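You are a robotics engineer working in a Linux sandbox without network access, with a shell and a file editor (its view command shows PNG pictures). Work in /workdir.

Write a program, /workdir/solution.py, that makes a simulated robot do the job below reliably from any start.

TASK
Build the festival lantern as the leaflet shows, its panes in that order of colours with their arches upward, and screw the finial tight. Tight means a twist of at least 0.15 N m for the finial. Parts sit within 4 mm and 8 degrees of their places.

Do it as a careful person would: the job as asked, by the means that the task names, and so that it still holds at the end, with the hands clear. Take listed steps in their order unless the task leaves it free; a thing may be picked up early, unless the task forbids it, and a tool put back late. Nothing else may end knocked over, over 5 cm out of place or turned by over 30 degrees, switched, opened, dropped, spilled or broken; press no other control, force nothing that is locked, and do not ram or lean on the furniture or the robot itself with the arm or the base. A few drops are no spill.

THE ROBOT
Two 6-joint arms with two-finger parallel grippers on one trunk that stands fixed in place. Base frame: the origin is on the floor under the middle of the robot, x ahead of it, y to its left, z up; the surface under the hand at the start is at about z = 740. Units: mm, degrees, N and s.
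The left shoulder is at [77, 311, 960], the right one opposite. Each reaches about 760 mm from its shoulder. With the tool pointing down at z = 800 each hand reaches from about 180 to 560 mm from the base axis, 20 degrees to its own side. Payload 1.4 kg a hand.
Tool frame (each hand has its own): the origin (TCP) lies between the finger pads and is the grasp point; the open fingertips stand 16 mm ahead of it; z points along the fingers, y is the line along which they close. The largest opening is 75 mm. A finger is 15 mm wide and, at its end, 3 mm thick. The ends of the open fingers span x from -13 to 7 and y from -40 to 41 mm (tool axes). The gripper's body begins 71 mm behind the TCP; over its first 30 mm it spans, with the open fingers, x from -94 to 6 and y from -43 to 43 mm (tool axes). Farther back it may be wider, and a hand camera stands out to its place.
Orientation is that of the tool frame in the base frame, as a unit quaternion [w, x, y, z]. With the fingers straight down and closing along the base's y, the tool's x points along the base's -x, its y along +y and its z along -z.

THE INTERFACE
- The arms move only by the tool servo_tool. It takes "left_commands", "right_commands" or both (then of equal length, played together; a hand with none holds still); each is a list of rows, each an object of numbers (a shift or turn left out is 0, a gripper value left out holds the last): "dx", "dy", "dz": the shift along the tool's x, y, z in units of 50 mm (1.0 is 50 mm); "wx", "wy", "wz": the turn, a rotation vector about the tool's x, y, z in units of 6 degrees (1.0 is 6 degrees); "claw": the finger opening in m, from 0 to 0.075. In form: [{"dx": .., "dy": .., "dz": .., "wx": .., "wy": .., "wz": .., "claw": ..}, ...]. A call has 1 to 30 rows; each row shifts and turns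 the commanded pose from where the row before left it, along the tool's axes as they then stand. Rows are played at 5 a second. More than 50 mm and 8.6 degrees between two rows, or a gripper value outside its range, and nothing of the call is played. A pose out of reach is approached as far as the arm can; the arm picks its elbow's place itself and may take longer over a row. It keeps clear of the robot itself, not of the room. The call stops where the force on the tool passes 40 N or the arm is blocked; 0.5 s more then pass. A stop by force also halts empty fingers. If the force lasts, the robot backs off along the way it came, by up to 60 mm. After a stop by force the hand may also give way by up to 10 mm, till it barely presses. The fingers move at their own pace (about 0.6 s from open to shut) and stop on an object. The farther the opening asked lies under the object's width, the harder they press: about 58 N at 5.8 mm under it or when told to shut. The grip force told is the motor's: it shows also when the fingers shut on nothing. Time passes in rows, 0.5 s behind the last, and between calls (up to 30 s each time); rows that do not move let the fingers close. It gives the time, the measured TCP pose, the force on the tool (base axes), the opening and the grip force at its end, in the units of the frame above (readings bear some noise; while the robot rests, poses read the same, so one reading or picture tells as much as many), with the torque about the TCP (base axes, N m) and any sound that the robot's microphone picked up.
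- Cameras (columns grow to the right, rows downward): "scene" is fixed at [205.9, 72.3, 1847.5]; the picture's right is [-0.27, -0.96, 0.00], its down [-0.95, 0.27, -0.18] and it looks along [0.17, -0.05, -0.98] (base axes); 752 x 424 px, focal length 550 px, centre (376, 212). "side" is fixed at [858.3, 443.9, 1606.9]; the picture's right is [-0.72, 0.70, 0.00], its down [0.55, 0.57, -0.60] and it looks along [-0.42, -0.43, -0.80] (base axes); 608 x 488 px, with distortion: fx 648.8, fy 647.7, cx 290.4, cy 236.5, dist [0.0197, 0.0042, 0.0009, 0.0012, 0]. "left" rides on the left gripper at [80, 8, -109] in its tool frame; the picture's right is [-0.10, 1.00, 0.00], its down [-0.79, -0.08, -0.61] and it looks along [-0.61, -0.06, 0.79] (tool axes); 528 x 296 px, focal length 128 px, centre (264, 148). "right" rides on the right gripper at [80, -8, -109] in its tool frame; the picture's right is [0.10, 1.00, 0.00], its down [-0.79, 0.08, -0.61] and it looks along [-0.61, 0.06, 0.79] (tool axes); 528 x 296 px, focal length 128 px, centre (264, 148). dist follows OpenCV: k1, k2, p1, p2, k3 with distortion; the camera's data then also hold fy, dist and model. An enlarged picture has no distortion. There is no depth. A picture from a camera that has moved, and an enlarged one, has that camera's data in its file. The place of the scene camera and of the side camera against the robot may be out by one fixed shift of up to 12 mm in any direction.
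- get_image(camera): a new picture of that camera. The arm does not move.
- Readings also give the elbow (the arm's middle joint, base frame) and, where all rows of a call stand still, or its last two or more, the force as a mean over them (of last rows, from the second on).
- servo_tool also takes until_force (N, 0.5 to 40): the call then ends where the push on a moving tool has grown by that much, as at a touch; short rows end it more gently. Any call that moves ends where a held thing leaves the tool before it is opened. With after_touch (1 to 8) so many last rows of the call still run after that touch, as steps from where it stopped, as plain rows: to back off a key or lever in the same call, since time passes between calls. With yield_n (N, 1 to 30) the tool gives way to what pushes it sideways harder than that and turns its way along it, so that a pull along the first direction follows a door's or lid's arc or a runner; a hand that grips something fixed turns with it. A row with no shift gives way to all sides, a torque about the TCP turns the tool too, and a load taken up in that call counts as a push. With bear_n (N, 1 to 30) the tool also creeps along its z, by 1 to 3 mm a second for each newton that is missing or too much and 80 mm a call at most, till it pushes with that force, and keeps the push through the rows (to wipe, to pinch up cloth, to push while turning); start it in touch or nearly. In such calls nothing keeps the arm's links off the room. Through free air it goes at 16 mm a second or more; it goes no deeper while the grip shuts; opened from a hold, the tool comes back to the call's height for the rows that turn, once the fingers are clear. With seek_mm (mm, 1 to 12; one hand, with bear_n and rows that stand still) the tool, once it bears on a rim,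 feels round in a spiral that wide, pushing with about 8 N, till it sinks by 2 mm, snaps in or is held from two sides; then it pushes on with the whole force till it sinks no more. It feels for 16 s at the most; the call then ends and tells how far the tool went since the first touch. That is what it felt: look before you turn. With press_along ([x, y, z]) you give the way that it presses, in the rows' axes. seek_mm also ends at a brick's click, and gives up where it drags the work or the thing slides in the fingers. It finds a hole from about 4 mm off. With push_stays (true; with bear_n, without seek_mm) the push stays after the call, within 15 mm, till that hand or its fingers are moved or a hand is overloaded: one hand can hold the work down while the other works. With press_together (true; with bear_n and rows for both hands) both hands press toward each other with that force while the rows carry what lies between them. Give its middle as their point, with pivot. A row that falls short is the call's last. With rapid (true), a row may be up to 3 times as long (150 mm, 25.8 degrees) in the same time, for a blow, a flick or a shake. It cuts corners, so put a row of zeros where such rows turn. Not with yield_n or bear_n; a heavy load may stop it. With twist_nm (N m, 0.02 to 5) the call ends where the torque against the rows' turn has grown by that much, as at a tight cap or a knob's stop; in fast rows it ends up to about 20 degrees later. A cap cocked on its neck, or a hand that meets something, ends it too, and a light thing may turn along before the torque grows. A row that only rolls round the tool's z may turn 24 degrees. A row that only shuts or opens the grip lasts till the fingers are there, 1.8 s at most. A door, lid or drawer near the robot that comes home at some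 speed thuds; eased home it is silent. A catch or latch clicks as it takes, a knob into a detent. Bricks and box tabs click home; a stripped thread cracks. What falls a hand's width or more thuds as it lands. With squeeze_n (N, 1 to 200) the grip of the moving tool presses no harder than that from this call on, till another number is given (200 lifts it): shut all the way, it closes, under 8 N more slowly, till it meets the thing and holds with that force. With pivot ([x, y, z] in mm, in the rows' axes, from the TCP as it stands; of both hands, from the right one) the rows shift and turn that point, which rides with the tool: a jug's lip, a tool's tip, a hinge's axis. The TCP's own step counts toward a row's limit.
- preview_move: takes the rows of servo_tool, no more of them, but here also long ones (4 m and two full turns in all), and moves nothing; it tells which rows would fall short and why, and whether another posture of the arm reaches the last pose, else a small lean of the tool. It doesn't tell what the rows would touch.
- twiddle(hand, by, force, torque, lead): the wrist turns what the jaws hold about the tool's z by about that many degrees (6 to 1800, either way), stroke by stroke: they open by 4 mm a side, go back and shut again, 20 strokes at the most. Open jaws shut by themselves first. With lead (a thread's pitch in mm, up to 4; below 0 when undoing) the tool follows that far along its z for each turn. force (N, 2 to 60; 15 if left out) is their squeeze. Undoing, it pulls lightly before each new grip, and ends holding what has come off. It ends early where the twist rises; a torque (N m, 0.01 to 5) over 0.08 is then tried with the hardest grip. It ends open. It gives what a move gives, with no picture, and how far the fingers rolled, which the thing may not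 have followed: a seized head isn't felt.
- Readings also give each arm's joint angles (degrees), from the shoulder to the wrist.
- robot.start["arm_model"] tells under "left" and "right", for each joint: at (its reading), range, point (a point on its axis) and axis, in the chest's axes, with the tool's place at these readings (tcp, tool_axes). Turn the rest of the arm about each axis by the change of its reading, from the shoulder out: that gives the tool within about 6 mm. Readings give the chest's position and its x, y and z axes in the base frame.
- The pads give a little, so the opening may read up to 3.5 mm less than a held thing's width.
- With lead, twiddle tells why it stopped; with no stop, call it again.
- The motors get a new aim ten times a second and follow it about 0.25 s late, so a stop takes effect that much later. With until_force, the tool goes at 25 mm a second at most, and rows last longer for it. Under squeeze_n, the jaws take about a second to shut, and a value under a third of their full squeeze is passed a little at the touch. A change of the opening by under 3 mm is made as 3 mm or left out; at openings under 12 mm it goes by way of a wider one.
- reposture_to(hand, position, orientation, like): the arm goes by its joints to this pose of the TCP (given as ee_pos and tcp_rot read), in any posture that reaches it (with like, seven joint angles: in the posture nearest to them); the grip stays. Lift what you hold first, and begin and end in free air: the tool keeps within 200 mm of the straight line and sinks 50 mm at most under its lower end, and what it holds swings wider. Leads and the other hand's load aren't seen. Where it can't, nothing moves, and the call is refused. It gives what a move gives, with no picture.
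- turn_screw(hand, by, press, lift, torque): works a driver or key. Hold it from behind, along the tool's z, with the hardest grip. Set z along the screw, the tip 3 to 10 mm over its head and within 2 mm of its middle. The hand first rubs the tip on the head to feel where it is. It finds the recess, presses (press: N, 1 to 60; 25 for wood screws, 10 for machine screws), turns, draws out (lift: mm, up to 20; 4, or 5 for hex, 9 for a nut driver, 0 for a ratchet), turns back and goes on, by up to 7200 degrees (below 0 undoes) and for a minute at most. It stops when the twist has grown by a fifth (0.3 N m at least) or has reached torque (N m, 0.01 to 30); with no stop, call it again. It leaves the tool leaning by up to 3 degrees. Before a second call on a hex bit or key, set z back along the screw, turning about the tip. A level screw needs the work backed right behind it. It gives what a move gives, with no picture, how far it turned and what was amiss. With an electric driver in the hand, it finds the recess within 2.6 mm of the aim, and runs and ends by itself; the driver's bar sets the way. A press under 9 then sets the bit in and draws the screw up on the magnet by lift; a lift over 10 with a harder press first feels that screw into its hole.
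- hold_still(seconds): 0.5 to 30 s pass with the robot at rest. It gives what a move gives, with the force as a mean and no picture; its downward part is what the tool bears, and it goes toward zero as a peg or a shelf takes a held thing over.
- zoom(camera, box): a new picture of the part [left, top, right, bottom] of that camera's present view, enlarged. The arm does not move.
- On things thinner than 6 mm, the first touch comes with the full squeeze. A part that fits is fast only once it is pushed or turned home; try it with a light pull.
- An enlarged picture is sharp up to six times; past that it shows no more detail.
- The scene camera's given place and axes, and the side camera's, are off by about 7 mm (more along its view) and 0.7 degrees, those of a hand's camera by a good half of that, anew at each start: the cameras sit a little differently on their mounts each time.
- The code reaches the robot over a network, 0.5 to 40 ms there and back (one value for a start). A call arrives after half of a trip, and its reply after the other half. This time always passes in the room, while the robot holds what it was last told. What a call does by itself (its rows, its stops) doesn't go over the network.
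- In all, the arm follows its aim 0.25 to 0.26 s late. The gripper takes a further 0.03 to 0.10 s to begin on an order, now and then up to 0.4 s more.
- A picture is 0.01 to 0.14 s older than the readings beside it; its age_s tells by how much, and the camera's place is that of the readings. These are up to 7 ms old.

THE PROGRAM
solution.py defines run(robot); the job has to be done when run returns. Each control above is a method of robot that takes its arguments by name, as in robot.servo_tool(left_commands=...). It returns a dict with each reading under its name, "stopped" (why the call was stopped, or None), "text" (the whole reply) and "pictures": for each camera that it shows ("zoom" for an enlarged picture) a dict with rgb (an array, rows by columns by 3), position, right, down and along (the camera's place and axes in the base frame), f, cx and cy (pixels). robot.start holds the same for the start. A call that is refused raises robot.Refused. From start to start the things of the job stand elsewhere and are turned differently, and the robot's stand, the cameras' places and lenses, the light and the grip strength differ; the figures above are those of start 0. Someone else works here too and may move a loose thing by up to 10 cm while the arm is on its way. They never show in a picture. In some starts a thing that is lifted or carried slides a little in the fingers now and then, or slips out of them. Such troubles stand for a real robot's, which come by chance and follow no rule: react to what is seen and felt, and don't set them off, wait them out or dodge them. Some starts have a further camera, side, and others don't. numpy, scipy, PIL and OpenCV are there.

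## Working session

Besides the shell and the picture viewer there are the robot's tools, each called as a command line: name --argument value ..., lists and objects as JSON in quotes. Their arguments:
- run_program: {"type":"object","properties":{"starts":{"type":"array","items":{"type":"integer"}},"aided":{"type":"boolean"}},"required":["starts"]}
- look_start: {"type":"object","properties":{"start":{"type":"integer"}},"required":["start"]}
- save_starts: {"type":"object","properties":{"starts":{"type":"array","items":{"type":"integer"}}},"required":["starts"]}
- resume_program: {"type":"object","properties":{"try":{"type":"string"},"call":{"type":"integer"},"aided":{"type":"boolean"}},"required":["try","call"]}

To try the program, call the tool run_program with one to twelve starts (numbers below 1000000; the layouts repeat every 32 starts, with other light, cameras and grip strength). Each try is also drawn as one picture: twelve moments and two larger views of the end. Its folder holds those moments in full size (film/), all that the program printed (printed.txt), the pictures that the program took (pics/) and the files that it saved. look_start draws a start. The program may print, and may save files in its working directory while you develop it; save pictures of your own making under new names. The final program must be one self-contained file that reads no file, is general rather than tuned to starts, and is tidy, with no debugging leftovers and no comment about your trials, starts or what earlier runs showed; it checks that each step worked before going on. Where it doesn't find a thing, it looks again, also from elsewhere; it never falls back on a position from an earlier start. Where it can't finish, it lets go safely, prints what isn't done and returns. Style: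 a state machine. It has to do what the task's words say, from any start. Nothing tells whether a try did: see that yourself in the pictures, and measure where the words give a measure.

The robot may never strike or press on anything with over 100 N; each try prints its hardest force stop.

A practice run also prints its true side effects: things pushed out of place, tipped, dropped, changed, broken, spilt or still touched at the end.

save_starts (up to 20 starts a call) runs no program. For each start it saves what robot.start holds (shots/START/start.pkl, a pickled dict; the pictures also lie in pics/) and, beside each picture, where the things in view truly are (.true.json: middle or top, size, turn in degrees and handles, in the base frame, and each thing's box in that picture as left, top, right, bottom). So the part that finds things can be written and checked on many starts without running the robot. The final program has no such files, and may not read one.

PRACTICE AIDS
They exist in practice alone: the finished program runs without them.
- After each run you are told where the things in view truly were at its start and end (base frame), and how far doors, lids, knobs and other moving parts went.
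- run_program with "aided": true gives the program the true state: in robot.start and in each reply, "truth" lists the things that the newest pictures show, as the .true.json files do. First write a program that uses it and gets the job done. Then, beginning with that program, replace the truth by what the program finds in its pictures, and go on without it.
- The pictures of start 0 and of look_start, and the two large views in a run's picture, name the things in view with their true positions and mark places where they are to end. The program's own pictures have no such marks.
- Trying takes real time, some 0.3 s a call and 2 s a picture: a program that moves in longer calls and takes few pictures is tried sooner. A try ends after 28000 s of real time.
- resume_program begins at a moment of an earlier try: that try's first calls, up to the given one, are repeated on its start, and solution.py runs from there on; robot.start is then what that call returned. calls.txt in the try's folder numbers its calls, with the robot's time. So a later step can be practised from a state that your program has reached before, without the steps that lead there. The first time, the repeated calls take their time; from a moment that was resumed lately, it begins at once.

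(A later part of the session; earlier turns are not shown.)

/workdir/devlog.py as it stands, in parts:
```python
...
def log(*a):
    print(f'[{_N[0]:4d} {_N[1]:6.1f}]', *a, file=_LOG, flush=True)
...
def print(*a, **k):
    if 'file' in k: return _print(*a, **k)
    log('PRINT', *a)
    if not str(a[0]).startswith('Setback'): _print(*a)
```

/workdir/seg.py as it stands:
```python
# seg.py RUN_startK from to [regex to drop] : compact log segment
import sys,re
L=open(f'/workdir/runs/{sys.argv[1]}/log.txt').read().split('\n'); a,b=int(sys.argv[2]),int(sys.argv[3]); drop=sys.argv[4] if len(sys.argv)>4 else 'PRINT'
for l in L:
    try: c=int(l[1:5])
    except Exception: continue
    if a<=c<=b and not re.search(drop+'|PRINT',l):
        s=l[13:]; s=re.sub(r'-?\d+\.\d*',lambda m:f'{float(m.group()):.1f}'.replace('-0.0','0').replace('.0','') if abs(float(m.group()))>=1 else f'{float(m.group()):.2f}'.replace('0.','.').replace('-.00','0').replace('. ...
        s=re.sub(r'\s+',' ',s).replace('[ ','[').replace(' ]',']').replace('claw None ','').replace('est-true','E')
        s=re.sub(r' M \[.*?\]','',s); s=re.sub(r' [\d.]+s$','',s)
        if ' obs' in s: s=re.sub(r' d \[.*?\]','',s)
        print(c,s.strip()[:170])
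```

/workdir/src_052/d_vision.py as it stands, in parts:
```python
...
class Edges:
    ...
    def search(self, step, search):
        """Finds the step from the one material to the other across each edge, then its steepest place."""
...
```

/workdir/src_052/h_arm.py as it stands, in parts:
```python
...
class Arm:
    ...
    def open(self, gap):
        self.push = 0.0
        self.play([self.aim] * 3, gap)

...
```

run_program --starts '[201,233,265,297,329,361,393,425,457,489,521,553]' --aided true

```text
start 201: the program ran to its end; ended at 1556 s after 1861 calls; force stops 0; side effects: none; picture: runs/052_start201/film.png
truly, at the start (base frame, mm): lantern pillar middle [315.0, 115.0, 802.0], turned -90.0 degrees; lantern pane middle [315.0, 242.0, 792.0], turned -90.0 degrees; lantern pillar middle [390.0, 115.0, 802.0], turned -90.0 degrees; lantern pane middle [390.0, 322.0, 792.0], turned -90.0 degrees; lantern pillar middle [465.0, 115.0, 802.0], turned -90.0 degrees; lantern pane middle [390.0, 242.0, 792.0], turned -90.0 degrees; lantern pillar middle [315.0, 170.0, 802.0], turned -90.0 degrees; lantern pane middle [465.0, 322.0, 792.0], turned -90.0 degrees; lantern pillar middle [390.0, 170.0, 802.0], turned -90.0 degrees; lantern pane middle [465.0, 242.0, 792.0], turned -90.0 degrees; lantern pillar middle [465.0, 170.0, 802.0], turned -90.0 degrees; lantern pane middle [315.0, 322.0, 792.0], turned -90.0 degrees; candle holder middle [241.0, -38.0, 757.0], turned 87.0 degrees; battery candle middle [200.0, -336.0, 771.0], turned 48.0 degrees; roof ring middle [357.0, -230.0, 755.0], turned 98.0 degrees; lantern dome middle [422.0, -401.0, 794.0], turned 175.0 degrees
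truly, at the end (base frame, mm): lantern pillar middle [475.0, -65.0, 818.0], turned -119.0 degrees; lantern pane middle [316.0, 242.0, 792.0], turned -90.0 degrees; lantern pillar middle [476.0, 2.0, 818.0], turned -131.0 degrees; lantern pane middle [476.0, -32.0, 808.0], turned 90.0 degrees; lantern pillar middle [419.0, 35.0, 818.0], turned -130.0 degrees; lantern pane middle [391.0, 242.0, 792.0], turned -90.0 degrees; lantern pillar middle [418.0, -97.0, 818.0], turned -120.0 degrees; lantern pane middle [466.0, 322.0, 792.0], turned -90.0 degrees; lantern pillar middle [361.0, -64.0, 818.0], turned -130.0 degrees; lantern pane middle [466.0, 242.0, 792.0], turned -90.0 degrees; lantern pillar middle [361.0, 3.0, 818.0], turned -140.0 degrees; lantern pane middle [316.0, 322.0, 792.0], turned -90.0 degrees; candle holder middle [418.0, -31.0, 773.0], turned -19.0 degrees; battery candle middle [417.0, -30.0, 799.0], turned -11.0 degrees; roof ring middle [358.0, -230.0, 755.0], turned 98.0 degrees; lantern dome middle [423.0, -401.0, 794.0], turned 175.0 degrees

start 233: the program ran to its end; ended at 1510 s after 1825 calls; force stops 0; side effects: none; picture: runs/052_start233/film.png
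truly, at the start (base frame, mm): lantern pillar middle [315.0, 115.0, 802.0], turned -90.0 degrees; lantern pane middle [315.0, 242.0, 792.0], turned -90.0 degrees; lantern pillar middle [390.0, 115.0, 802.0], turned -90.0 degrees; lantern pane middle [390.0, 322.0, 792.0], turned -90.0 degrees; lantern pillar middle [465.0, 115.0, 802.0], turned -90.0 degrees; lantern pane middle [390.0, 242.0, 792.0], turned -90.0 degrees; lantern pillar middle [315.0, 170.0, 802.0], turned -90.0 degrees; lantern pane middle [465.0, 322.0, 792.0], turned -90.0 degrees; lantern pillar middle [390.0, 170.0, 802.0], turned -90.0 degrees; lantern pane middle [465.0, 242.0, 792.0], turned -90.0 degrees; lantern pillar middle [465.0, 170.0, 802.0], turned -90.0 degrees; lantern pane middle [315.0, 322.0, 792.0], turned -90.0 degrees; candle holder middle [241.0, -38.0, 757.0], turned 87.0 degrees; battery candle middle [200.0, -336.0, 771.0], turned 48.0 degrees; roof ring middle [357.0, -230.0, 755.0], turned 98.0 degrees; lantern dome middle [422.0, -401.0, 794.0], turned 175.0 degrees
truly, at the end (base frame, mm): lantern pillar middle [475.0, -64.0, 818.0], turned -121.0 degrees; lantern pane middle [316.0, 242.0, 792.0], turned -90.0 degrees; lantern pillar middle [475.0, 2.0, 818.0], turned -131.0 degrees; lantern pane middle [473.0, -32.0, 808.0], turned 90.0 degrees; lantern pillar middle [418.0, 35.0, 818.0], turned -131.0 degrees; lantern pane middle [391.0, 242.0, 792.0], turned -90.0 degrees; lantern pillar middle [418.0, -97.0, 818.0], turned -121.0 degrees; lantern pane middle [466.0, 322.0, 792.0], turned -90.0 degrees; lantern pillar middle [360.0, -64.0, 818.0], turned -130.0 degrees; lantern pane middle [466.0, 242.0, 792.0], turned -90.0 degrees; lantern pillar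 middle [361.0, 2.0, 818.0], turned -130.0 degrees; lantern pane middle [316.0, 322.0, 792.0], turned -90.0 degrees; candle holder middle [418.0, -31.0, 773.0], turned -32.0 degrees; battery candle middle [418.0, -31.0, 799.0], turned -148.0 degrees; roof ring middle [358.0, -230.0, 755.0], turned 98.0 degrees; lantern dome middle [423.0, -401.0, 794.0], turned 175.0 degrees

start 265: the program ran to its end; ended at 1549 s after 1866 calls; force stops 0; side effects: none; picture: runs/052_start265/film.png
truly, at the start (base frame, mm): lantern pillar middle [315.0, 115.0, 802.0], turned -90.0 degrees; lantern pane middle [315.0, 242.0, 792.0], turned -90.0 degrees; lantern pillar middle [390.0, 115.0, 802.0], turned -90.0 degrees; lantern pane middle [390.0, 322.0, 792.0], turned -90.0 degrees; lantern pillar middle [465.0, 115.0, 802.0], turned -90.0 degrees; lantern pane middle [390.0, 242.0, 792.0], turned -90.0 degrees; lantern pillar middle [315.0, 170.0, 802.0], turned -90.0 degrees; lantern pane middle [465.0, 322.0, 792.0], turned -90.0 degrees; lantern pillar middle [390.0, 170.0, 802.0], turned -90.0 degrees; lantern pane middle [465.0, 242.0, 792.0], turned -90.0 degrees; lantern pillar middle [465.0, 170.0, 802.0], turned -90.0 degrees; lantern pane middle [315.0, 322.0, 792.0], turned -90.0 degrees; candle holder middle [241.0, -38.0, 757.0], turned 87.0 degrees; battery candle middle [200.0, -336.0, 771.0], turned 48.0 degrees; roof ring middle [357.0, -230.0, 755.0], turned 98.0 degrees; lantern dome middle [422.0, -401.0, 794.0], turned 175.0 degrees
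truly, at the end (base frame, mm): lantern pillar middle [475.0, -65.0, 818.0], turned -122.0 degrees; lantern pane middle [316.0, 242.0, 792.0], turned -90.0 degrees; lantern pillar middle [475.0, 1.0, 818.0], turned -130.0 degrees; lantern pane middle [477.0, -32.0, 808.0], turned 89.0 degrees; lantern pillar middle [419.0, 35.0, 818.0], turned -131.0 degrees; lantern pane middle [391.0, 242.0, 792.0], turned -90.0 degrees; lantern pillar middle [418.0, -97.0, 818.0], turned -121.0 degrees; lantern pane middle [466.0, 322.0, 792.0], turned -90.0 degrees; lantern pillar middle [361.0, -64.0, 818.0], turned -131.0 degrees; lantern pane middle [466.0, 242.0, 792.0], turned -90.0 degrees; lantern pillar middle [361.0, 2.0, 818.0], turned -141.0 degrees; lantern pane middle [316.0, 322.0, 792.0], turned -90.0 degrees; candle holder middle [418.0, -31.0, 773.0], turned 23.0 degrees; battery candle middle [418.0, -31.0, 799.0], turned -14.0 degrees; roof ring middle [358.0, -230.0, 755.0], turned 98.0 degrees; lantern dome middle [423.0, -401.0, 794.0], turned 175.0 degrees

start 297: the program ran to its end; ended at 1510 s after 1905 calls; force stops 0; side effects: none; picture: runs/052_start297/film.png
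truly, at the start (base frame, mm): lantern pillar middle [315.0, 115.0, 802.0], turned -90.0 degrees; lantern pane middle [315.0, 242.0, 792.0], turned -90.0 degrees; lantern pillar middle [390.0, 115.0, 802.0], turned -90.0 degrees; lantern pane middle [390.0, 322.0, 792.0], turned -90.0 degrees; lantern pillar middle [465.0, 115.0, 802.0], turned -90.0 degrees; lantern pane middle [390.0, 242.0, 792.0], turned -90.0 degrees; lantern pillar middle [315.0, 170.0, 802.0], turned -90.0 degrees; lantern pane middle [465.0, 322.0, 792.0], turned -90.0 degrees; lantern pillar middle [390.0, 170.0, 802.0], turned -90.0 degrees; lantern pane middle [465.0, 242.0, 792.0], turned -90.0 degrees; lantern pillar middle [465.0, 170.0, 802.0], turned -90.0 degrees; lantern pane middle [315.0, 322.0, 792.0], turned -90.0 degrees; candle holder middle [241.0, -38.0, 757.0], turned 87.0 degrees; battery candle middle [200.0, -336.0, 771.0], turned 48.0 degrees; roof ring middle [357.0, -230.0, 755.0], turned 98.0 degrees; lantern dome middle [422.0, -401.0, 794.0], turned 175.0 degrees
truly, at the end (base frame, mm): lantern pillar middle [403.0, -59.0, 796.0], turned 103.0 degrees; lantern pane middle [315.0, 242.0, 792.0], turned -90.0 degrees; lantern pillar middle [475.0, 3.0, 818.0], turned -125.0 degrees; lantern pane middle [476.0, -31.0, 808.0], turned 90.0 degrees; lantern pillar middle [392.0, -60.0, 781.0], turned -149.0 degrees; lantern pane middle [390.0, 242.0, 792.0], turned -90.0 degrees; lantern pillar middle [562.0, -159.0, 752.0], turned 135.0 degrees; lantern pane middle [465.0, 322.0, 792.0], turned -90.0 degrees; lantern pillar middle [446.0, -45.0, 779.0], turned 0.0 degrees; lantern pane middle [465.0, 242.0, 792.0], turned -90.0 degrees; lantern pillar middle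 [360.0, 3.0, 818.0], turned -134.0 degrees; lantern pane middle [315.0, 322.0, 792.0], turned -90.0 degrees; candle holder middle [417.0, -29.0, 773.0], turned 160.0 degrees; battery candle middle [416.0, -29.0, 799.0], turned -156.0 degrees; roof ring middle [358.0, -230.0, 755.0], turned 98.0 degrees; lantern dome middle [423.0, -401.0, 794.0], turned 175.0 degrees

start 329: the program ran to its end; ended at 1527 s after 1853 calls; force stops 0; side effects: none; picture: runs/052_start329/film.png
truly, at the start (base frame, mm): lantern pillar middle [315.0, 115.0, 802.0], turned -90.0 degrees; lantern pane middle [315.0, 242.0, 792.0], turned -90.0 degrees; lantern pillar middle [390.0, 115.0, 802.0], turned -90.0 degrees; lantern pane middle [390.0, 322.0, 792.0], turned -90.0 degrees; lantern pillar middle [465.0, 115.0, 802.0], turned -90.0 degrees; lantern pane middle [390.0, 242.0, 792.0], turned -90.0 degrees; lantern pillar middle [315.0, 170.0, 802.0], turned -90.0 degrees; lantern pane middle [465.0, 322.0, 792.0], turned -90.0 degrees; lantern pillar middle [390.0, 170.0, 802.0], turned -90.0 degrees; lantern pane middle [465.0, 242.0, 792.0], turned -90.0 degrees; lantern pillar middle [465.0, 170.0, 802.0], turned -90.0 degrees; lantern pane middle [315.0, 322.0, 792.0], turned -90.0 degrees; candle holder middle [241.0, -38.0, 757.0], turned 87.0 degrees; battery candle middle [200.0, -336.0, 771.0], turned 48.0 degrees; roof ring middle [357.0, -230.0, 755.0], turned 98.0 degrees; lantern dome middle [422.0, -401.0, 794.0], turned 175.0 degrees
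truly, at the end (base frame, mm): lantern pillar middle [475.0, -64.0, 818.0], turned -121.0 degrees; lantern pane middle [315.0, 242.0, 792.0], turned -90.0 degrees; lantern pillar middle [475.0, 3.0, 818.0], turned -132.0 degrees; lantern pane middle [473.0, -32.0, 808.0], turned 90.0 degrees; lantern pillar middle [418.0, 35.0, 818.0], turned -130.0 degrees; lantern pane middle [390.0, 242.0, 792.0], turned -90.0 degrees; lantern pillar middle [418.0, -97.0, 818.0], turned -121.0 degrees; lantern pane middle [465.0, 322.0, 792.0], turned -90.0 degrees; lantern pillar middle [361.0, -63.0, 818.0], turned -130.0 degrees; lantern pane middle [465.0, 242.0, 792.0], turned -90.0 degrees; lantern pillar middle [361.0, 3.0, 818.0], turned -140.0 degrees; lantern pane middle [315.0, 322.0, 792.0], turned -90.0 degrees; candle holder middle [418.0, -30.0, 773.0], turned 129.0 degrees; battery candle middle [417.0, -30.0, 799.0], turned -6.0 degrees; roof ring middle [358.0, -230.0, 755.0], turned 98.0 degrees; lantern dome middle [423.0, -401.0, 794.0], turned 175.0 degrees

start 361: the program ran to its end; ended at 1483 s after 1860 calls; force stops 0; side effects: none; picture: runs/052_start361/film.png
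truly, at the start (base frame, mm): lantern pillar middle [315.0, 115.0, 802.0], turned -90.0 degrees; lantern pane middle [315.0, 242.0, 792.0], turned -90.0 degrees; lantern pillar middle [390.0, 115.0, 802.0], turned -90.0 degrees; lantern pane middle [390.0, 322.0, 792.0], turned -90.0 degrees; lantern pillar middle [465.0, 115.0, 802.0], turned -90.0 degrees; lantern pane middle [390.0, 242.0, 792.0], turned -90.0 degrees; lantern pillar middle [315.0, 170.0, 802.0], turned -90.0 degrees; lantern pane middle [465.0, 322.0, 792.0], turned -90.0 degrees; lantern pillar middle [390.0, 170.0, 802.0], turned -90.0 degrees; lantern pane middle [465.0, 242.0, 792.0], turned -90.0 degrees; lantern pillar middle [465.0, 170.0, 802.0], turned -90.0 degrees; lantern pane middle [315.0, 322.0, 792.0], turned -90.0 degrees; candle holder middle [241.0, -38.0, 757.0], turned 87.0 degrees; battery candle middle [200.0, -336.0, 771.0], turned 48.0 degrees; roof ring middle [357.0, -230.0, 755.0], turned 98.0 degrees; lantern dome middle [422.0, -401.0, 794.0], turned 175.0 degrees
truly, at the end (base frame, mm): lantern pillar middle [475.0, -64.0, 818.0], turned -116.0 degrees; lantern pane middle [315.0, 242.0, 792.0], turned -90.0 degrees; lantern pillar middle [475.0, 2.0, 818.0], turned -140.0 degrees; lantern pane middle [475.0, -31.0, 808.0], turned 90.0 degrees; lantern pillar middle [418.0, 35.0, 818.0], turned -130.0 degrees; lantern pane middle [390.0, 242.0, 792.0], turned -90.0 degrees; lantern pillar middle [418.0, -97.0, 818.0], turned -121.0 degrees; lantern pane middle [465.0, 322.0, 792.0], turned -90.0 degrees; lantern pillar middle [361.0, -64.0, 818.0], turned -129.0 degrees; lantern pane middle [465.0, 242.0, 792.0], turned -90.0 degrees; lantern pillar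 middle [360.0, 2.0, 818.0], turned -130.0 degrees; lantern pane middle [315.0, 322.0, 792.0], turned -90.0 degrees; candle holder middle [417.0, -31.0, 773.0], turned 4.0 degrees; battery candle middle [418.0, -31.0, 799.0], turned -150.0 degrees; roof ring middle [358.0, -230.0, 755.0], turned 98.0 degrees; lantern dome middle [423.0, -401.0, 794.0], turned 175.0 degrees

start 393: the program ran to its end; ended at 1510 s after 1834 calls; force stops 0; side effects: none; picture: runs/052_start393/film.png
truly, at the start (base frame, mm): lantern pillar middle [315.0, 115.0, 802.0], turned -90.0 degrees; lantern pane middle [315.0, 242.0, 792.0], turned -90.0 degrees; lantern pillar middle [390.0, 115.0, 802.0], turned -90.0 degrees; lantern pane middle [390.0, 322.0, 792.0], turned -90.0 degrees; lantern pillar middle [465.0, 115.0, 802.0], turned -90.0 degrees; lantern pane middle [390.0, 242.0, 792.0], turned -90.0 degrees; lantern pillar middle [315.0, 170.0, 802.0], turned -90.0 degrees; lantern pane middle [465.0, 322.0, 792.0], turned -90.0 degrees; lantern pillar middle [390.0, 170.0, 802.0], turned -90.0 degrees; lantern pane middle [465.0, 242.0, 792.0], turned -90.0 degrees; lantern pillar middle [465.0, 170.0, 802.0], turned -90.0 degrees; lantern pane middle [315.0, 322.0, 792.0], turned -90.0 degrees; candle holder middle [241.0, -38.0, 757.0], turned 87.0 degrees; battery candle middle [200.0, -336.0, 771.0], turned 48.0 degrees; roof ring middle [357.0, -230.0, 755.0], turned 98.0 degrees; lantern dome middle [422.0, -401.0, 794.0], turned 175.0 degrees
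truly, at the end (base frame, mm): lantern pillar middle [475.0, -63.0, 818.0], turned -120.0 degrees; lantern pane middle [315.0, 242.0, 792.0], turned -90.0 degrees; lantern pillar middle [475.0, 4.0, 818.0], turned -132.0 degrees; lantern pane middle [473.0, -31.0, 808.0], turned 90.0 degrees; lantern pillar middle [418.0, 36.0, 818.0], turned -130.0 degrees; lantern pane middle [390.0, 242.0, 792.0], turned -90.0 degrees; lantern pillar middle [419.0, -96.0, 818.0], turned -119.0 degrees; lantern pane middle [465.0, 322.0, 792.0], turned -90.0 degrees; lantern pillar middle [361.0, -64.0, 818.0], turned -130.0 degrees; lantern pane middle [465.0, 242.0, 792.0], turned -90.0 degrees; lantern pillar middle [361.0, 3.0, 818.0], turned -140.0 degrees; lantern pane middle [315.0, 322.0, 792.0], turned -90.0 degrees; candle holder middle [418.0, -30.0, 773.0], turned -3.0 degrees; battery candle middle [418.0, -30.0, 799.0], turned -131.0 degrees; roof ring middle [358.0, -230.0, 755.0], turned 98.0 degrees; lantern dome middle [423.0, -401.0, 794.0], turned 175.0 degrees

start 425: the program ran to its end; ended at 1616 s after 1879 calls; force stops 0; side effects: none; picture: runs/052_start425/film.png
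truly, at the start (base frame, mm): lantern pillar middle [315.0, 115.0, 802.0], turned -90.0 degrees; lantern pane middle [315.0, 242.0, 792.0], turned -90.0 degrees; lantern pillar middle [390.0, 115.0, 802.0], turned -90.0 degrees; lantern pane middle [390.0, 322.0, 792.0], turned -90.0 degrees; lantern pillar middle [465.0, 115.0, 802.0], turned -90.0 degrees; lantern pane middle [390.0, 242.0, 792.0], turned -90.0 degrees; lantern pillar middle [315.0, 170.0, 802.0], turned -90.0 degrees; lantern pane middle [465.0, 322.0, 792.0], turned -90.0 degrees; lantern pillar middle [390.0, 170.0, 802.0], turned -90.0 degrees; lantern pane middle [465.0, 242.0, 792.0], turned -90.0 degrees; lantern pillar middle [465.0, 170.0, 802.0], turned -90.0 degrees; lantern pane middle [315.0, 322.0, 792.0], turned -90.0 degrees; candle holder middle [241.0, -38.0, 757.0], turned 87.0 degrees; battery candle middle [200.0, -336.0, 771.0], turned 48.0 degrees; roof ring middle [357.0, -230.0, 755.0], turned 98.0 degrees; lantern dome middle [422.0, -401.0, 794.0], turned 175.0 degrees
truly, at the end (base frame, mm): lantern pillar middle [475.0, -64.0, 818.0], turned -121.0 degrees; lantern pane middle [316.0, 242.0, 792.0], turned -90.0 degrees; lantern pillar middle [475.0, 2.0, 818.0], turned -131.0 degrees; lantern pane middle [475.0, -31.0, 808.0], turned 89.0 degrees; lantern pillar middle [419.0, 36.0, 818.0], turned -130.0 degrees; lantern pane middle [391.0, 242.0, 792.0], turned -90.0 degrees; lantern pillar middle [418.0, -97.0, 818.0], turned -121.0 degrees; lantern pane middle [466.0, 322.0, 792.0], turned -90.0 degrees; lantern pillar middle [361.0, -63.0, 818.0], turned -130.0 degrees; lantern pane middle [466.0, 242.0, 792.0], turned -90.0 degrees; lantern pillar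 middle [362.0, 3.0, 818.0], turned -130.0 degrees; lantern pane middle [316.0, 322.0, 792.0], turned -90.0 degrees; candle holder middle [418.0, -31.0, 773.0], turned 144.0 degrees; battery candle middle [419.0, -31.0, 799.0], turned -144.0 degrees; roof ring middle [358.0, -230.0, 755.0], turned 98.0 degrees; lantern dome middle [423.0, -401.0, 794.0], turned 175.0 degrees

start 457: the program ran to its end; ended at 1558 s after 1824 calls; force stops 0; side effects: none; picture: runs/052_start457/film.png
truly, at the start (base frame, mm): lantern pillar middle [315.0, 115.0, 802.0], turned -90.0 degrees; lantern pane middle [315.0, 242.0, 792.0], turned -90.0 degrees; lantern pillar middle [390.0, 115.0, 802.0], turned -90.0 degrees; lantern pane middle [390.0, 322.0, 792.0], turned -90.0 degrees; lantern pillar middle [465.0, 115.0, 802.0], turned -90.0 degrees; lantern pane middle [390.0, 242.0, 792.0], turned -90.0 degrees; lantern pillar middle [315.0, 170.0, 802.0], turned -90.0 degrees; lantern pane middle [465.0, 322.0, 792.0], turned -90.0 degrees; lantern pillar middle [390.0, 170.0, 802.0], turned -90.0 degrees; lantern pane middle [465.0, 242.0, 792.0], turned -90.0 degrees; lantern pillar middle [465.0, 170.0, 802.0], turned -90.0 degrees; lantern pane middle [315.0, 322.0, 792.0], turned -90.0 degrees; candle holder middle [241.0, -38.0, 757.0], turned 87.0 degrees; battery candle middle [200.0, -336.0, 771.0], turned 48.0 degrees; roof ring middle [357.0, -230.0, 755.0], turned 98.0 degrees; lantern dome middle [422.0, -401.0, 794.0], turned 175.0 degrees
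truly, at the end (base frame, mm): lantern pillar middle [475.0, -63.0, 818.0], turned -121.0 degrees; lantern pane middle [316.0, 242.0, 792.0], turned -90.0 degrees; lantern pillar middle [475.0, 3.0, 818.0], turned -132.0 degrees; lantern pane middle [475.0, -31.0, 808.0], turned 90.0 degrees; lantern pillar middle [418.0, 36.0, 818.0], turned -19.0 degrees; lantern pane middle [391.0, 242.0, 792.0], turned -90.0 degrees; lantern pillar middle [418.0, -96.0, 818.0], turned -120.0 degrees; lantern pane middle [466.0, 322.0, 792.0], turned -90.0 degrees; lantern pillar middle [361.0, -63.0, 818.0], turned -130.0 degrees; lantern pane middle [466.0, 242.0, 792.0], turned -90.0 degrees; lantern pillar middle [361.0, 2.0, 818.0], turned -129.0 degrees; lantern pane middle [316.0, 322.0, 792.0], turned -90.0 degrees; candle holder middle [418.0, -30.0, 773.0], turned -15.0 degrees; battery candle middle [418.0, -30.0, 799.0], turned -150.0 degrees; roof ring middle [358.0, -230.0, 755.0], turned 98.0 degrees; lantern dome middle [423.0, -401.0, 794.0], turned 175.0 degrees

start 489: the program ran to its end; ended at 1537 s after 1831 calls; force stops 0; side effects: none; picture: runs/052_start489/film.png
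truly, at the start (base frame, mm): lantern pillar middle [315.0, 115.0, 802.0], turned -90.0 degrees; lantern pane middle [315.0, 242.0, 792.0], turned -90.0 degrees; lantern pillar middle [390.0, 115.0, 802.0], turned -90.0 degrees; lantern pane middle [390.0, 322.0, 792.0], turned -90.0 degrees; lantern pillar middle [465.0, 115.0, 802.0], turned -90.0 degrees; lantern pane middle [390.0, 242.0, 792.0], turned -90.0 degrees; lantern pillar middle [315.0, 170.0, 802.0], turned -90.0 degrees; lantern pane middle [465.0, 322.0, 792.0], turned -90.0 degrees; lantern pillar middle [390.0, 170.0, 802.0], turned -90.0 degrees; lantern pane middle [465.0, 242.0, 792.0], turned -90.0 degrees; lantern pillar middle [465.0, 170.0, 802.0], turned -90.0 degrees; lantern pane middle [315.0, 322.0, 792.0], turned -90.0 degrees; candle holder middle [241.0, -38.0, 757.0], turned 87.0 degrees; battery candle middle [200.0, -336.0, 771.0], turned 48.0 degrees; roof ring middle [357.0, -230.0, 755.0], turned 98.0 degrees; lantern dome middle [422.0, -401.0, 794.0], turned 175.0 degrees
truly, at the end (base frame, mm): lantern pillar middle [476.0, -58.0, 818.0], turned -116.0 degrees; lantern pane middle [316.0, 242.0, 792.0], turned -90.0 degrees; lantern pillar middle [473.0, 8.0, 818.0], turned -93.0 degrees; lantern pane middle [473.0, -26.0, 808.0], turned 93.0 degrees; lantern pillar middle [415.0, 39.0, 818.0], turned -127.0 degrees; lantern pane middle [391.0, 242.0, 792.0], turned -90.0 degrees; lantern pillar middle [420.0, -93.0, 818.0], turned -119.0 degrees; lantern pane middle [466.0, 322.0, 792.0], turned -90.0 degrees; lantern pillar middle [362.0, -63.0, 818.0], turned -128.0 degrees; lantern pane middle [466.0, 242.0, 792.0], turned -90.0 degrees; lantern pillar middle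 [359.0, 3.0, 818.0], turned -128.0 degrees; lantern pane middle [316.0, 322.0, 792.0], turned -90.0 degrees; candle holder middle [418.0, -27.0, 773.0], turned 23.0 degrees; battery candle middle [418.0, -27.0, 799.0], turned -141.0 degrees; roof ring middle [358.0, -230.0, 755.0], turned 98.0 degrees; lantern dome middle [423.0, -401.0, 794.0], turned 175.0 degrees

start 521: the program ran to its end; ended at 1526 s after 1875 calls; force stops 0; side effects: none; picture: runs/052_start521/film.png
truly, at the start (base frame, mm): lantern pillar middle [315.0, 115.0, 802.0], turned -90.0 degrees; lantern pane middle [315.0, 242.0, 792.0], turned -90.0 degrees; lantern pillar middle [390.0, 115.0, 802.0], turned -90.0 degrees; lantern pane middle [390.0, 322.0, 792.0], turned -90.0 degrees; lantern pillar middle [465.0, 115.0, 802.0], turned -90.0 degrees; lantern pane middle [390.0, 242.0, 792.0], turned -90.0 degrees; lantern pillar middle [315.0, 170.0, 802.0], turned -90.0 degrees; lantern pane middle [465.0, 322.0, 792.0], turned -90.0 degrees; lantern pillar middle [390.0, 170.0, 802.0], turned -90.0 degrees; lantern pane middle [465.0, 242.0, 792.0], turned -90.0 degrees; lantern pillar middle [465.0, 170.0, 802.0], turned -90.0 degrees; lantern pane middle [315.0, 322.0, 792.0], turned -90.0 degrees; candle holder middle [241.0, -38.0, 757.0], turned 87.0 degrees; battery candle middle [200.0, -336.0, 771.0], turned 48.0 degrees; roof ring middle [357.0, -230.0, 755.0], turned 98.0 degrees; lantern dome middle [422.0, -401.0, 794.0], turned 175.0 degrees
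truly, at the end (base frame, mm): lantern pillar middle [476.0, -63.0, 818.0], turned -120.0 degrees; lantern pane middle [316.0, 242.0, 792.0], turned -90.0 degrees; lantern pillar middle [476.0, 3.0, 818.0], turned -132.0 degrees; lantern pane middle [478.0, -30.0, 808.0], turned 90.0 degrees; lantern pillar middle [419.0, 35.0, 818.0], turned -130.0 degrees; lantern pane middle [391.0, 242.0, 792.0], turned -90.0 degrees; lantern pillar middle [419.0, -96.0, 818.0], turned -120.0 degrees; lantern pane middle [466.0, 322.0, 792.0], turned -90.0 degrees; lantern pillar middle [362.0, -63.0, 818.0], turned -130.0 degrees; lantern pane middle [466.0, 242.0, 792.0], turned -90.0 degrees; lantern pillar middle [362.0, 3.0, 818.0], turned -130.0 degrees; lantern pane middle [316.0, 322.0, 792.0], turned -90.0 degrees; candle holder middle [420.0, -30.0, 773.0], turned 138.0 degrees; battery candle middle [420.0, -30.0, 799.0], turned -148.0 degrees; roof ring middle [358.0, -230.0, 755.0], turned 98.0 degrees; lantern dome middle [423.0, -401.0, 794.0], turned 175.0 degrees

start 553: the program ran to its end; ended at 1554 s after 1868 calls; force stops 0; side effects: none; picture: runs/052_start553/film.png
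truly, at the start (base frame, mm): lantern pillar middle [315.0, 115.0, 802.0], turned -90.0 degrees; lantern pane middle [315.0, 242.0, 792.0], turned -90.0 degrees; lantern pillar middle [390.0, 115.0, 802.0], turned -90.0 degrees; lantern pane middle [390.0, 322.0, 792.0], turned -90.0 degrees; lantern pillar middle [465.0, 115.0, 802.0], turned -90.0 degrees; lantern pane middle [390.0, 242.0, 792.0], turned -90.0 degrees; lantern pillar middle [315.0, 170.0, 802.0], turned -90.0 degrees; lantern pane middle [465.0, 322.0, 792.0], turned -90.0 degrees; lantern pillar middle [390.0, 170.0, 802.0], turned -90.0 degrees; lantern pane middle [465.0, 242.0, 792.0], turned -90.0 degrees; lantern pillar middle [465.0, 170.0, 802.0], turned -90.0 degrees; lantern pane middle [315.0, 322.0, 792.0], turned -90.0 degrees; candle holder middle [241.0, -38.0, 757.0], turned 87.0 degrees; battery candle middle [200.0, -336.0, 771.0], turned 48.0 degrees; roof ring middle [357.0, -230.0, 755.0], turned 98.0 degrees; lantern dome middle [422.0, -401.0, 794.0], turned 175.0 degrees
truly, at the end (base frame, mm): lantern pillar middle [475.0, -64.0, 818.0], turned -86.0 degrees; lantern pane middle [316.0, 242.0, 792.0], turned -90.0 degrees; lantern pillar middle [475.0, 3.0, 818.0], turned -131.0 degrees; lantern pane middle [473.0, -31.0, 808.0], turned 90.0 degrees; lantern pillar middle [417.0, 36.0, 818.0], turned -130.0 degrees; lantern pane middle [391.0, 242.0, 792.0], turned -90.0 degrees; lantern pillar middle [417.0, -96.0, 818.0], turned -120.0 degrees; lantern pane middle [466.0, 322.0, 792.0], turned -90.0 degrees; lantern pillar middle [360.0, -63.0, 818.0], turned -130.0 degrees; lantern pane middle [466.0, 242.0, 792.0], turned -90.0 degrees; lantern pillar middle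 [360.0, 3.0, 818.0], turned -140.0 degrees; lantern pane middle [316.0, 322.0, 792.0], turned -90.0 degrees; candle holder middle [417.0, -31.0, 773.0], turned 152.0 degrees; battery candle middle [417.0, -30.0, 799.0], turned -150.0 degrees; roof ring middle [357.0, -230.0, 755.0], turned 98.0 degrees; lantern dome middle [423.0, -401.0, 794.0], turned 175.0 degrees
```

```bash
cd /workdir; for d in runs/052_*; do echo "$d trials $(grep -c 'LAB trial' $d/log.txt) fix $(grep -c 'variant FIX' $d/log.txt) thud $(grep -c thud $d/log.txt) setb $(grep -c SETBACK $d/log.txt) doubt $(grep -c DOUBTFUL $d/log.txt)"; done; grep -h "SETBACK\|thud\|DOUBTFUL" runs/052_*/log.txt | cut -c1-160 | head -50; grep LAB runs/052_start201/log.txt | head -30 | cut -c1-200
```

```text
runs/052_start201 trials 23 fix 8 thud 0 setb 0 doubt 0
runs/052_start233 trials 22 fix 7 thud 0 setb 0 doubt 2
runs/052_start265 trials 23 fix 12 thud 0 setb 0 doubt 0
runs/052_start297 trials 20 fix 14 thud 0 setb 0 doubt 2
runs/052_start329 trials 21 fix 10 thud 0 setb 0 doubt 0
runs/052_start361 trials 21 fix 8 thud 0 setb 0 doubt 0
runs/052_start393 trials 20 fix 10 thud 0 setb 2 doubt 1
runs/052_start425 trials 24 fix 15 thud 0 setb 0 doubt 0
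runs/052_start457 trials 21 fix 12 thud 0 setb 1 doubt 0
runs/052_start489 trials 21 fix 11 thud 0 setb 0 doubt 2
runs/052_start521 trials 21 fix 13 thud 0 setb 3 doubt 0
runs/052_start553 trials 21 fix 11 thud 0 setb 1 doubt 0
[  36   56.6]   DOUBTFUL ['pillar [ 50. 145.   0.] ax[0. 0.] | est-true [0. 0. 0.] tilt 0']
[ 255  294.5]   DOUBTFUL ['pillar [ 50. 200.   0.] ax[0. 0.] | est-true [0. 0. 0.] tilt 0']
[1885 1474.0]   DOUBTFUL ['pillar [  1.48 -65.12  16.25] ax[-0.13  0.12] | est-true [ 13.36 -36.01  22.25] tilt 88', 'pillar [-55.49 -31.98  16.16] ax[-0.04  0.
[1890 1487.0]   DOUBTFUL ['pillar [ 58.87 -32.41  16.3 ] ax[-0.14  0.11] | est-true [ 27.74 -17.31  39.3 ] tilt 100']
[  43   62.3]   DOUBTFUL ['pillar [ 50. 145.   0.] ax[0. 0.] | est-true [0. 0. 0.] tilt 0']
[ 113  150.6] SETBACK examine the right arm was stopped: out of reach
[ 354  390.7] SETBACK fetch the pillar has slid in the fingers
[ 364  394.4] SETBACK carry the left arm was stopped: stopped in row 8 (left hand): the held thing left the tool; the commanded pose is now the measured one
[  43   61.2]   DOUBTFUL ['pillar [ 50. 145.   0.] ax[0. 0.] | est-true [0. 0. 0.] tilt 0']
[ 258  300.4]   DOUBTFUL ['pillar [ 50. 200.   0.] ax[0. 0.] | est-true [0. 0. 0.] tilt 0']
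[ 108  131.2] SETBACK examine the right arm was stopped: out of reach
[ 111  138.6] SETBACK examine the right arm was stopped: out of reach
[ 113  140.9] SETBACK examine the right arm was stopped: out of reach
[ 195  213.0] SETBACK check the pillar does not sit in its place
[ 485  511.9] LAB trial 1 variant BASE lean 18 left tilt 25 [57.  0.]
[ 488  511.9] LAB look 1 off [-3.1 -0.6  0.2] gap 6.6 F [-2.1  0.3  2.9] wit True P[58,-33,69]t0 P[58,33,69]t0 pane[56,-1,59]t2
[ 496  516.2] LAB after 1 P[58,-33,69]t0 P[58,33,69]t0 pane[56,-1,59]t3
[ 542  558.4] LAB trial 2 variant FIX lean 18 left tilt 38 [57.  0.]
[ 545  558.4] LAB look 2 off [-2.9 -3.1  0.8] gap 6.9 F [-2.3  0.1  3.2] wit True P[58,-34,69]t1 P[58,33,69]t0 pane[56,-2,60]t3
[ 549  561.5] LAB look 2 off [ 1.6 -0.3 -0. ] gap 7.3 F [-2.4 -0.1  3.2] wit True pane[59,-1,59]t1 P[58,-33,69]t0 P[58,33,69]t0
[ 553  563.9] LAB look 2 off [1.6 1.4 0.6] gap 6.9 F [-0.8 -1.1  1.6] wit True pane[59,1,59]t2 P[58,-33,69]t0 P[58,33,69]t0
[ 557  566.3] LAB look 2 off [2.7 3.1 0.9] gap 6.9 F [-3.  -1.7  1.9] wit True pane[59,2,60]t3 P[58,-33,69]t0 P[58,34,69]t1
[ 561  568.5] LAB look 2 off [3.2 3.4 0.8] gap 6.9 F [-2.6  0.1  1.5] wit True pane[60,2,60]t3 P[58,-33,69]t0 P[58,34,69]t1
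[ 570  573.4] LAB after 2 pane[60,1,59]t3 P[58,-33,69]t0 P[58,33,69]t0
[ 620  618.5] LAB trial 3 variant FIX lean 18 left tilt 39 [57.  0.]
[ 623  618.5] LAB look 3 off [-3.3 -4.2  1.3] gap 7.3 F [-3.   1.2  3.5] wit True P[59,-34,69]t1 P[58,33,69]t0 pane[57,-2,60]t4
[ 627  621.6] LAB look 3 off [ 0.7 -0.6  0.4] gap 7.6 F [-2.4  0.   5.5] wit True pane[59,-1,59]t1 P[58,-33,69]t0 P[58,33,69]t0
[ 636  626.9] LAB after 3 pane[59,0,59]t0 P[58,-33,69]t0 P[58,33,69]t0
[ 697  676.5] LAB trial 4 variant FIX lean 14 left tilt 36 [57.  0.]
[ 700  676.5] LAB look 4 off [-2.8 -0.5  0.1] gap 5.3 F [-2.4  0.7  1.8] wit True P[58,-33,69]t0 P[58,33,69]t0 pane[57,-1,59]t3
[ 704  679.4] LAB look 4 off [ 1.3 -0.2  0. ] gap 5.6 F [-2.9  0.1  1.6] wit True P[59,-33,69]t0 P[59,33,69]t0 pane[59,-1,59]t1
[ 708  681.8] LAB look 4 off [2.4 0.2 0.2] gap 5.6 F [-3.5  0.4  0.4] wit True pane[60,0,59]t2 P[59,-33,69]t0 P[59,33,69]t0
[ 712  684.0] LAB look 4 off [2.7 0.9 0.7] gap 5.3 F [-1.7  0.1  1.5] wit True pane[60,1,59]t3 P[59,-33,69]t0 P[59,33,69]t0
[ 716  686.1] LAB look 4 off [3.  1.2 0.8] gap 5.3 F [-3.4 -0.5  0.3] wit True pane[60,2,59]t3 P[59,-33,69]t0 P[59,33,69]t0
[ 725  691.1] LAB after 4 pane[60,1,59]t3 P[59,-33,69]t0 P[59,33,69]t0
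[ 775  734.5] LAB trial 5 variant BASE lean 18 left tilt 38 [57.  0.]
[ 778  734.5] LAB look 5 off [-3.2 -2.1  0.5] gap 6.9 F [-1.5 -0.7  4.4] wit True P[59,-33,69]t0 P[59,33,69]t0 pane[57,-2,59]t3
[ 786  738.2] LAB after 5 P[59,-33,69]t0 P[59,33,69]t0 pane[57,-1,59]t3
[ 835  779.1] LAB trial 6 variant FIX lean 14 left tilt 37 [57.  0.]
[ 838  779.1] LAB look 6 off [-2.4 -0.5 -0. ] gap 5.6 F [-2.9  2.1  3.1] wit True P[59,-33,69]t0 P[59,33,69]t0 pane[57,-1,59]t2
[ 842  781.8] LAB look 6 off [ 0.9 -0.2 -0.2] gap 5.9 F [-2.2  0.7  2.9] wit True P[59,-33,69]t0 P[59,33,69]t0 pane[59,-1,59]t0
[ 850  785.9] LAB after 6 P[59,-33,69]t0 P[59,33,69]t0 pane[59,-1,59]t0
[ 896  825.3] LAB trial 7 variant BASE lean 18 left tilt 38 [57.  0.]
[ 899  825.3] LAB look 7 off [-3.7 -0.9  0.1] gap 6.9 F [-2.7  0.9  2.9] wit True P[59,-33,69]t0 P[59,33,69]t0 pane[57,-1,59]t3
```

```bash
cd /workdir && grep LAB runs/052_start297/log.txt | tail -12 | cut -c1-200; python3 seg.py 052_start297 1850 1890 | cut -c1-230 | tail -60
```

```text
[1712 1360.9] LAB trial 18 variant FIX lean 18 left tilt 38 [57.  0.]
[1715 1360.9] LAB look 18 off [-3.3  0.5  0. ] gap 6.5 F [-2.3  1.3  1.2] wit True P[60,33,69]t0 P[59,-34,69]t0 pane[58,-1,59]t3
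[1719 1363.6] LAB look 18 off [0.3 0.6 0.4] gap 6.5 F [-2.6 -0.2  1.3] wit True P[60,33,69]t0 pane[60,-1,59]t0 P[59,-34,69]t0
[1727 1367.2] LAB after 18 pane[61,-1,59]t2 P[60,33,69]t0 P[59,-34,69]t0
[1793 1415.7] LAB trial 19 variant FIX lean 18 left tilt 37 [57.  0.]
[1796 1415.7] LAB look 19 off [-2.2 -0.5  0.1] gap 6.5 F [-3.2  1.7  2.7] wit True P[60,33,69]t0 P[59,-34,69]t0 pane[58,-2,59]t2
[1800 1417.9] LAB look 19 off [0.6 0.1 0.3] gap 6.5 F [-2.9  0.   2.9] wit True P[60,33,69]t0 pane[60,-1,59]t0 P[59,-34,69]t0
[1808 1422.0] LAB after 19 P[60,33,69]t0 P[59,-34,69]t0 pane[58,-1,59]t3
[1870 1468.2] LAB trial 20 variant FIX lean 18 left tilt 38 [57.  0.]
[1873 1468.2] LAB look 20 off [-2.1 -0.4 -0.2] gap 6.5 F [-3.8  0.5  1.8] wit True P[59,33,69]t0 pane[58,-1,59]t2 P[31,-15,30]t100
[1877 1470.3] LAB look 20 off [ 0.5  0.3 -0. ] gap 6.5 F [-2.4 -0.8  2.3] wit True P[59,33,69]t0 pane[59,0,59]t1 P[31,-15,30]t100
[1885 1474.0] LAB after 20 pane[61,-1,59]t2 P[60,33,69]t0 P[31,-15,30]t100
1851 obs449 l tcp [49.8 2.4 117.8] sup 1137/.52
1851 green [76.6 3.5 34.6] ax[-17.6 .15] | E [-.66 .58 .47] tilt 18 moved [-.03 -.08 .09 0 -.01 -.01] sup 88/.90
1852 play l n2 tcp [50.3 .58 118.7] err [-.08 3.2 1.6] .26 F [.20 .40 -.40] gap 3.2 g28.3
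1855 obs450 l tcp [50.3 .41 119.2] sup 1107/.51
1855 green [77.2 1.4 35.8] ax[-17.7 .22] | E [-1.1 .58 .71] tilt 18 moved [-.01 .08 -.15 .07 .04 .03] sup 82/.89
1856 play l n6 tcp [31.5 .06 114.4] err [-1 2.9 -.77] .79 F [.30 -.20 -.30] gap 3.2 g29.1
1859 obs451 l tcp [31.3 .41 113.7] sup 1154/.49
1859 green [57.5 1.9 30.3] ax[-17.3 -.12] | E [-1.4 .82 .30] tilt 17 moved [.13 -.06 .19 -.05 -.11 -.03] sup 99/.79
1860 play l n2 tcp [32 -.01 114.7] err [-1.1 2.7 1.1] .26 F [-1 .80 .20] gap 3.2 g28.8
1863 obs452 l tcp [32.1 -.11 115.2] sup 1155/.50
1863 green [58.3 1.4 31.9] ax[-17.3 -.14] | E [-.64 .27 .89] tilt 17 moved [.09 .05 .10 .01 -.06 -.07] sup 94/.77
1864 play l n6 claw 0 {'squeeze_n': 3} tcp [33.3 -.31 115.8] err [.13 2.5 1.7] .26 F [-.50 0 .10] gap 4 g6.7
1865 play l n4 tcp [33.4 .45 109] err [-.09 3.2 2.9] .32 F [-.60 0 .70] gap 4 g6.4
1868 obs453 l tcp [32.8 -.44 109.2] sup 1191/.52
1868 green [59 1.2 25.8] ax[-17.2 -.22] | E [-.92 .99 .82] tilt 17 moved [-.04 -.34 -.15 -.24 .02 -.16] sup 84/.80
1869 play l n7 tcp [50.5 -1.3 106.8] err [-6.8 1.2 -.63] 2.1 F [-2.9 .80 1.4] gap 6.5 g5.8
1870 play l n4 tcp [53.9 -1.1 103.2] err [-6.1 .51 1.8] 1.9 F [-3.8 .50 1.8] gap 6.5 g7
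1870 STATE release green sb0 rt3322
1870 LAB trial 20 variant FIX lean 18 left tilt 38 [57 0]
1873 obs454 l tcp [53.5 -1.4 103.5] sup 1020/.49
1873 green [59.2 .36 16.1] ax[-2 .23] | E [-.34 1.5 .11] tilt 2 moved [-.54 .52 -.18 .13 1.9 -.13] sup 55/.89
1873 LAB look 20 off [-2.1 -.40 -.20] gap 6.5 F [-3.8 .50 1.8] wit True P[59,33,69]t0 pane[58,-1,59]t2 P[31,-15,30]t100
1874 play l n4 tcp [57.1 -.11 103.9] err [-7.7 .23 1.9] 2.3 F [-2.4 -.80 2.3] gap 6.5 g6.4
1877 obs455 l tcp [56.8 -.32 103.7] sup 1008/.49
1877 green [59.2 .41 16.3] ax[-.09 .74] | E [.15 .97 .30] tilt 1 moved [-.55 .52 -.01 .64 .01 -.10] sup 47/.83
1877 LAB look 20 off [.50 .30 0] gap 6.5 F [-2.4 -.80 2.3] wit True P[59,33,69]t0 pane[59,0,59]t1 P[31,-15,30]t100
1878 play l n3 claw 18 tcp [61.9 1.4 103.1] err [-2.5 1.9 1.4] .99 F [-.90 0 .50] gap 17.6 g.10
1879 play l n5 tcp [60 11.7 134] err [1.2 2.3 -.27] .26 F [.50 -.70 -.20] gap 17.6 g.10
1879 STATE check green sb0 rt3340
1882 obs456 l tcp [61.3 13 133.1] sup 1022/.49
1882 green [58.2 -.29 16.5] ax[2.2 .71] | E [-1.1 1.2 .46] tilt 2 moved [.51 1.3 .18 .62 -2.3 -.84] sup 64/.84
1885 obs457 l tcp [61.3 13.1 133.2] sup 1013/.49
1885 green [58.9 .69 16.3] ax[1.9 -.16] | E [-.63 1.6 .28] tilt 2 moved [-.18 .34 -.01 -.26 -2 -.18] sup 62/.82
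1885 DOUBTFUL ['pillar [1.5 -65.1 16.2] ax[-.13 .12] | E [13.4 -36 22.2] tilt 88', 'pillar [-55.5 -32 16.2] ax[-.04 .16] | E [-43.5 -2.8 22.2] tilt 88', 'pillar [1.2 67.2 16.1
1885 LAB after 20 pane[61,-1,59]t2 P[60,33,69]t0 P[31,-15,30]t100
1885 STATE choose green sb0 rt3346
1885 STATE examine green sb0 rt3346
1887 play l n38 tcp [-230.6 535.8 254.7] err [-.23 3.6 3] .11 F [.80 .70 .40] gap 17.6 g0
1888 play r n8 tcp [-25.7 -85.5 160.3] err [-2.3 -1.1 .04] .52 F [-.10 -.40 .10] gap 74.9 g.10
1890 obs458 r tcp [-25.7 -85.8 160.9] sup 624/.60
1890 DOUBTFUL ['pillar [58.9 -32.4 16.3] ax[-.14 .11] | E [27.7 -17.3 39.3] tilt 100']
```

```bash
cd /workdir && cat > labst.py <<'E'
import re,glob,sys,numpy as np
np.set_printoptions(precision=1,suppress=True,linewidth=200)
R=[]
for d in sorted(glob.glob(f'runs/{sys.argv[1]}_*')):
    cur=None
    for l in open(d+'/log.txt'):
        m=re.search(r'LAB trial (\d+) variant (\w+) lean (\d+) (\w+) tilt (\d+)',l)
        if m: cur=dict(run=d[-3:],n=int(m[1]),v=m[2],lean=int(m[3]),tilt=int(m[5]),looks=[],pt=[]); R.append(cur)
        m=re.search(r'LAB look \d+ off \[(.*?)\] gap (\S+) F \[(.*?)\] wit (\w+) (.*)',l)
        if m: cur['looks'].append([float(x) for x in m[1].split()]); cur['pt'].append(max([int(x) for x in re.findall(r'P\[.*?\]t(\d+)',m[5])]+[0]))
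F=np.array([r['looks'][0] for r in R]); print(len(R),'first look mean',F.mean(0),'sd',F.std(0))
for t in (range(0,30),range(30,42),range(42,90)):
    k=[r['tilt'] in t for r in R]
    if any(k): print(t,sum(k),F[k].mean(0),F[k].std(0))
print('pillar tilt at first look',np.bincount([r['pt'][0] for r in R]))
for v in sorted({r['v'] for r in R}):
    L=np.array([r['looks'][-1] for r in R if r['v']==v]); print(v,len(L),'last',L.mean(0),L.std(0),'pillar tilt',np.bincount([r['pt'][-1] for r in R if r['v']==v]),'looks',np.bincount([len(r['looks']) for r in R if r['v']==v]))
for r in R:
    if r['pt'][-1]>=2 or r['looks'][-1][2]>2: print(r)
E
python3 labst.py 052 | cut -c1-250
```

```text
258 first look mean [-2.9 -0.9  0.4] sd [1.1 1.1 0.4]
range(0, 30) 12 [-2.2 -0.2  0.2] [0.8 0.6 0.1]
range(30, 42) 246 [-2.9 -1.   0.4] [1.1 1.1 0.4]
pillar tilt at first look [250   6   1   0   0   0   0   0   0   0   0   0   0   0   0   0   0   0   0   0   0   0   0   0   0   0   0   0   0   0   0   0   0   0   0   0   0   0   0   0   0   0   0   0   0   0   0   0   0
   0   0   0   0   0   0   0   0   0   0   0   0   0   0   0   0   0   0   0   0   0   0   0   0   0   0   0   0   0   0   0   0   0   0   0   0   0   0   0   0   0   0   0   0   0   0   0   0   0
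   0   0   1]
BASE 127 last [-2.8 -0.7  0.3] [1.2 1.2 0.4] pillar tilt [124   2   1] looks [  0 127]
FIX 131 last [0.6 0.  0.1] [1.  0.6 0.3] pillar tilt [127   3   0   0   0   0   0   0   0   0   0   0   0   0   0   0   0   0   0   0   0   0   0   0   0   0   0   0   0   0   0   0   0   0   0   0   0   0   0   0   0   0   0   0   0   0   0   0   0
   0   0   0   0   0   0   0   0   0   0   0   0   0   0   0   0   0   0   0   0   0   0   0   0   0   0   0   0   0   0   0   0   0   0   0   0   0   0   0   0   0   0   0   0   0   0   0   0   0
   0   0   1] looks [  0   0 105  10   1  15]
{'run': '297', 'n': 20, 'v': 'FIX', 'lean': 18, 'tilt': 38, 'looks': [[-2.1, -0.4, -0.2], [0.5, 0.3, -0.0]], 'pt': [100, 100]}
{'run': '361', 'n': 3, 'v': 'BASE', 'lean': 18, 'tilt': 37, 'looks': [[-1.1, -0.2, 0.4]], 'pt': [2]}
```

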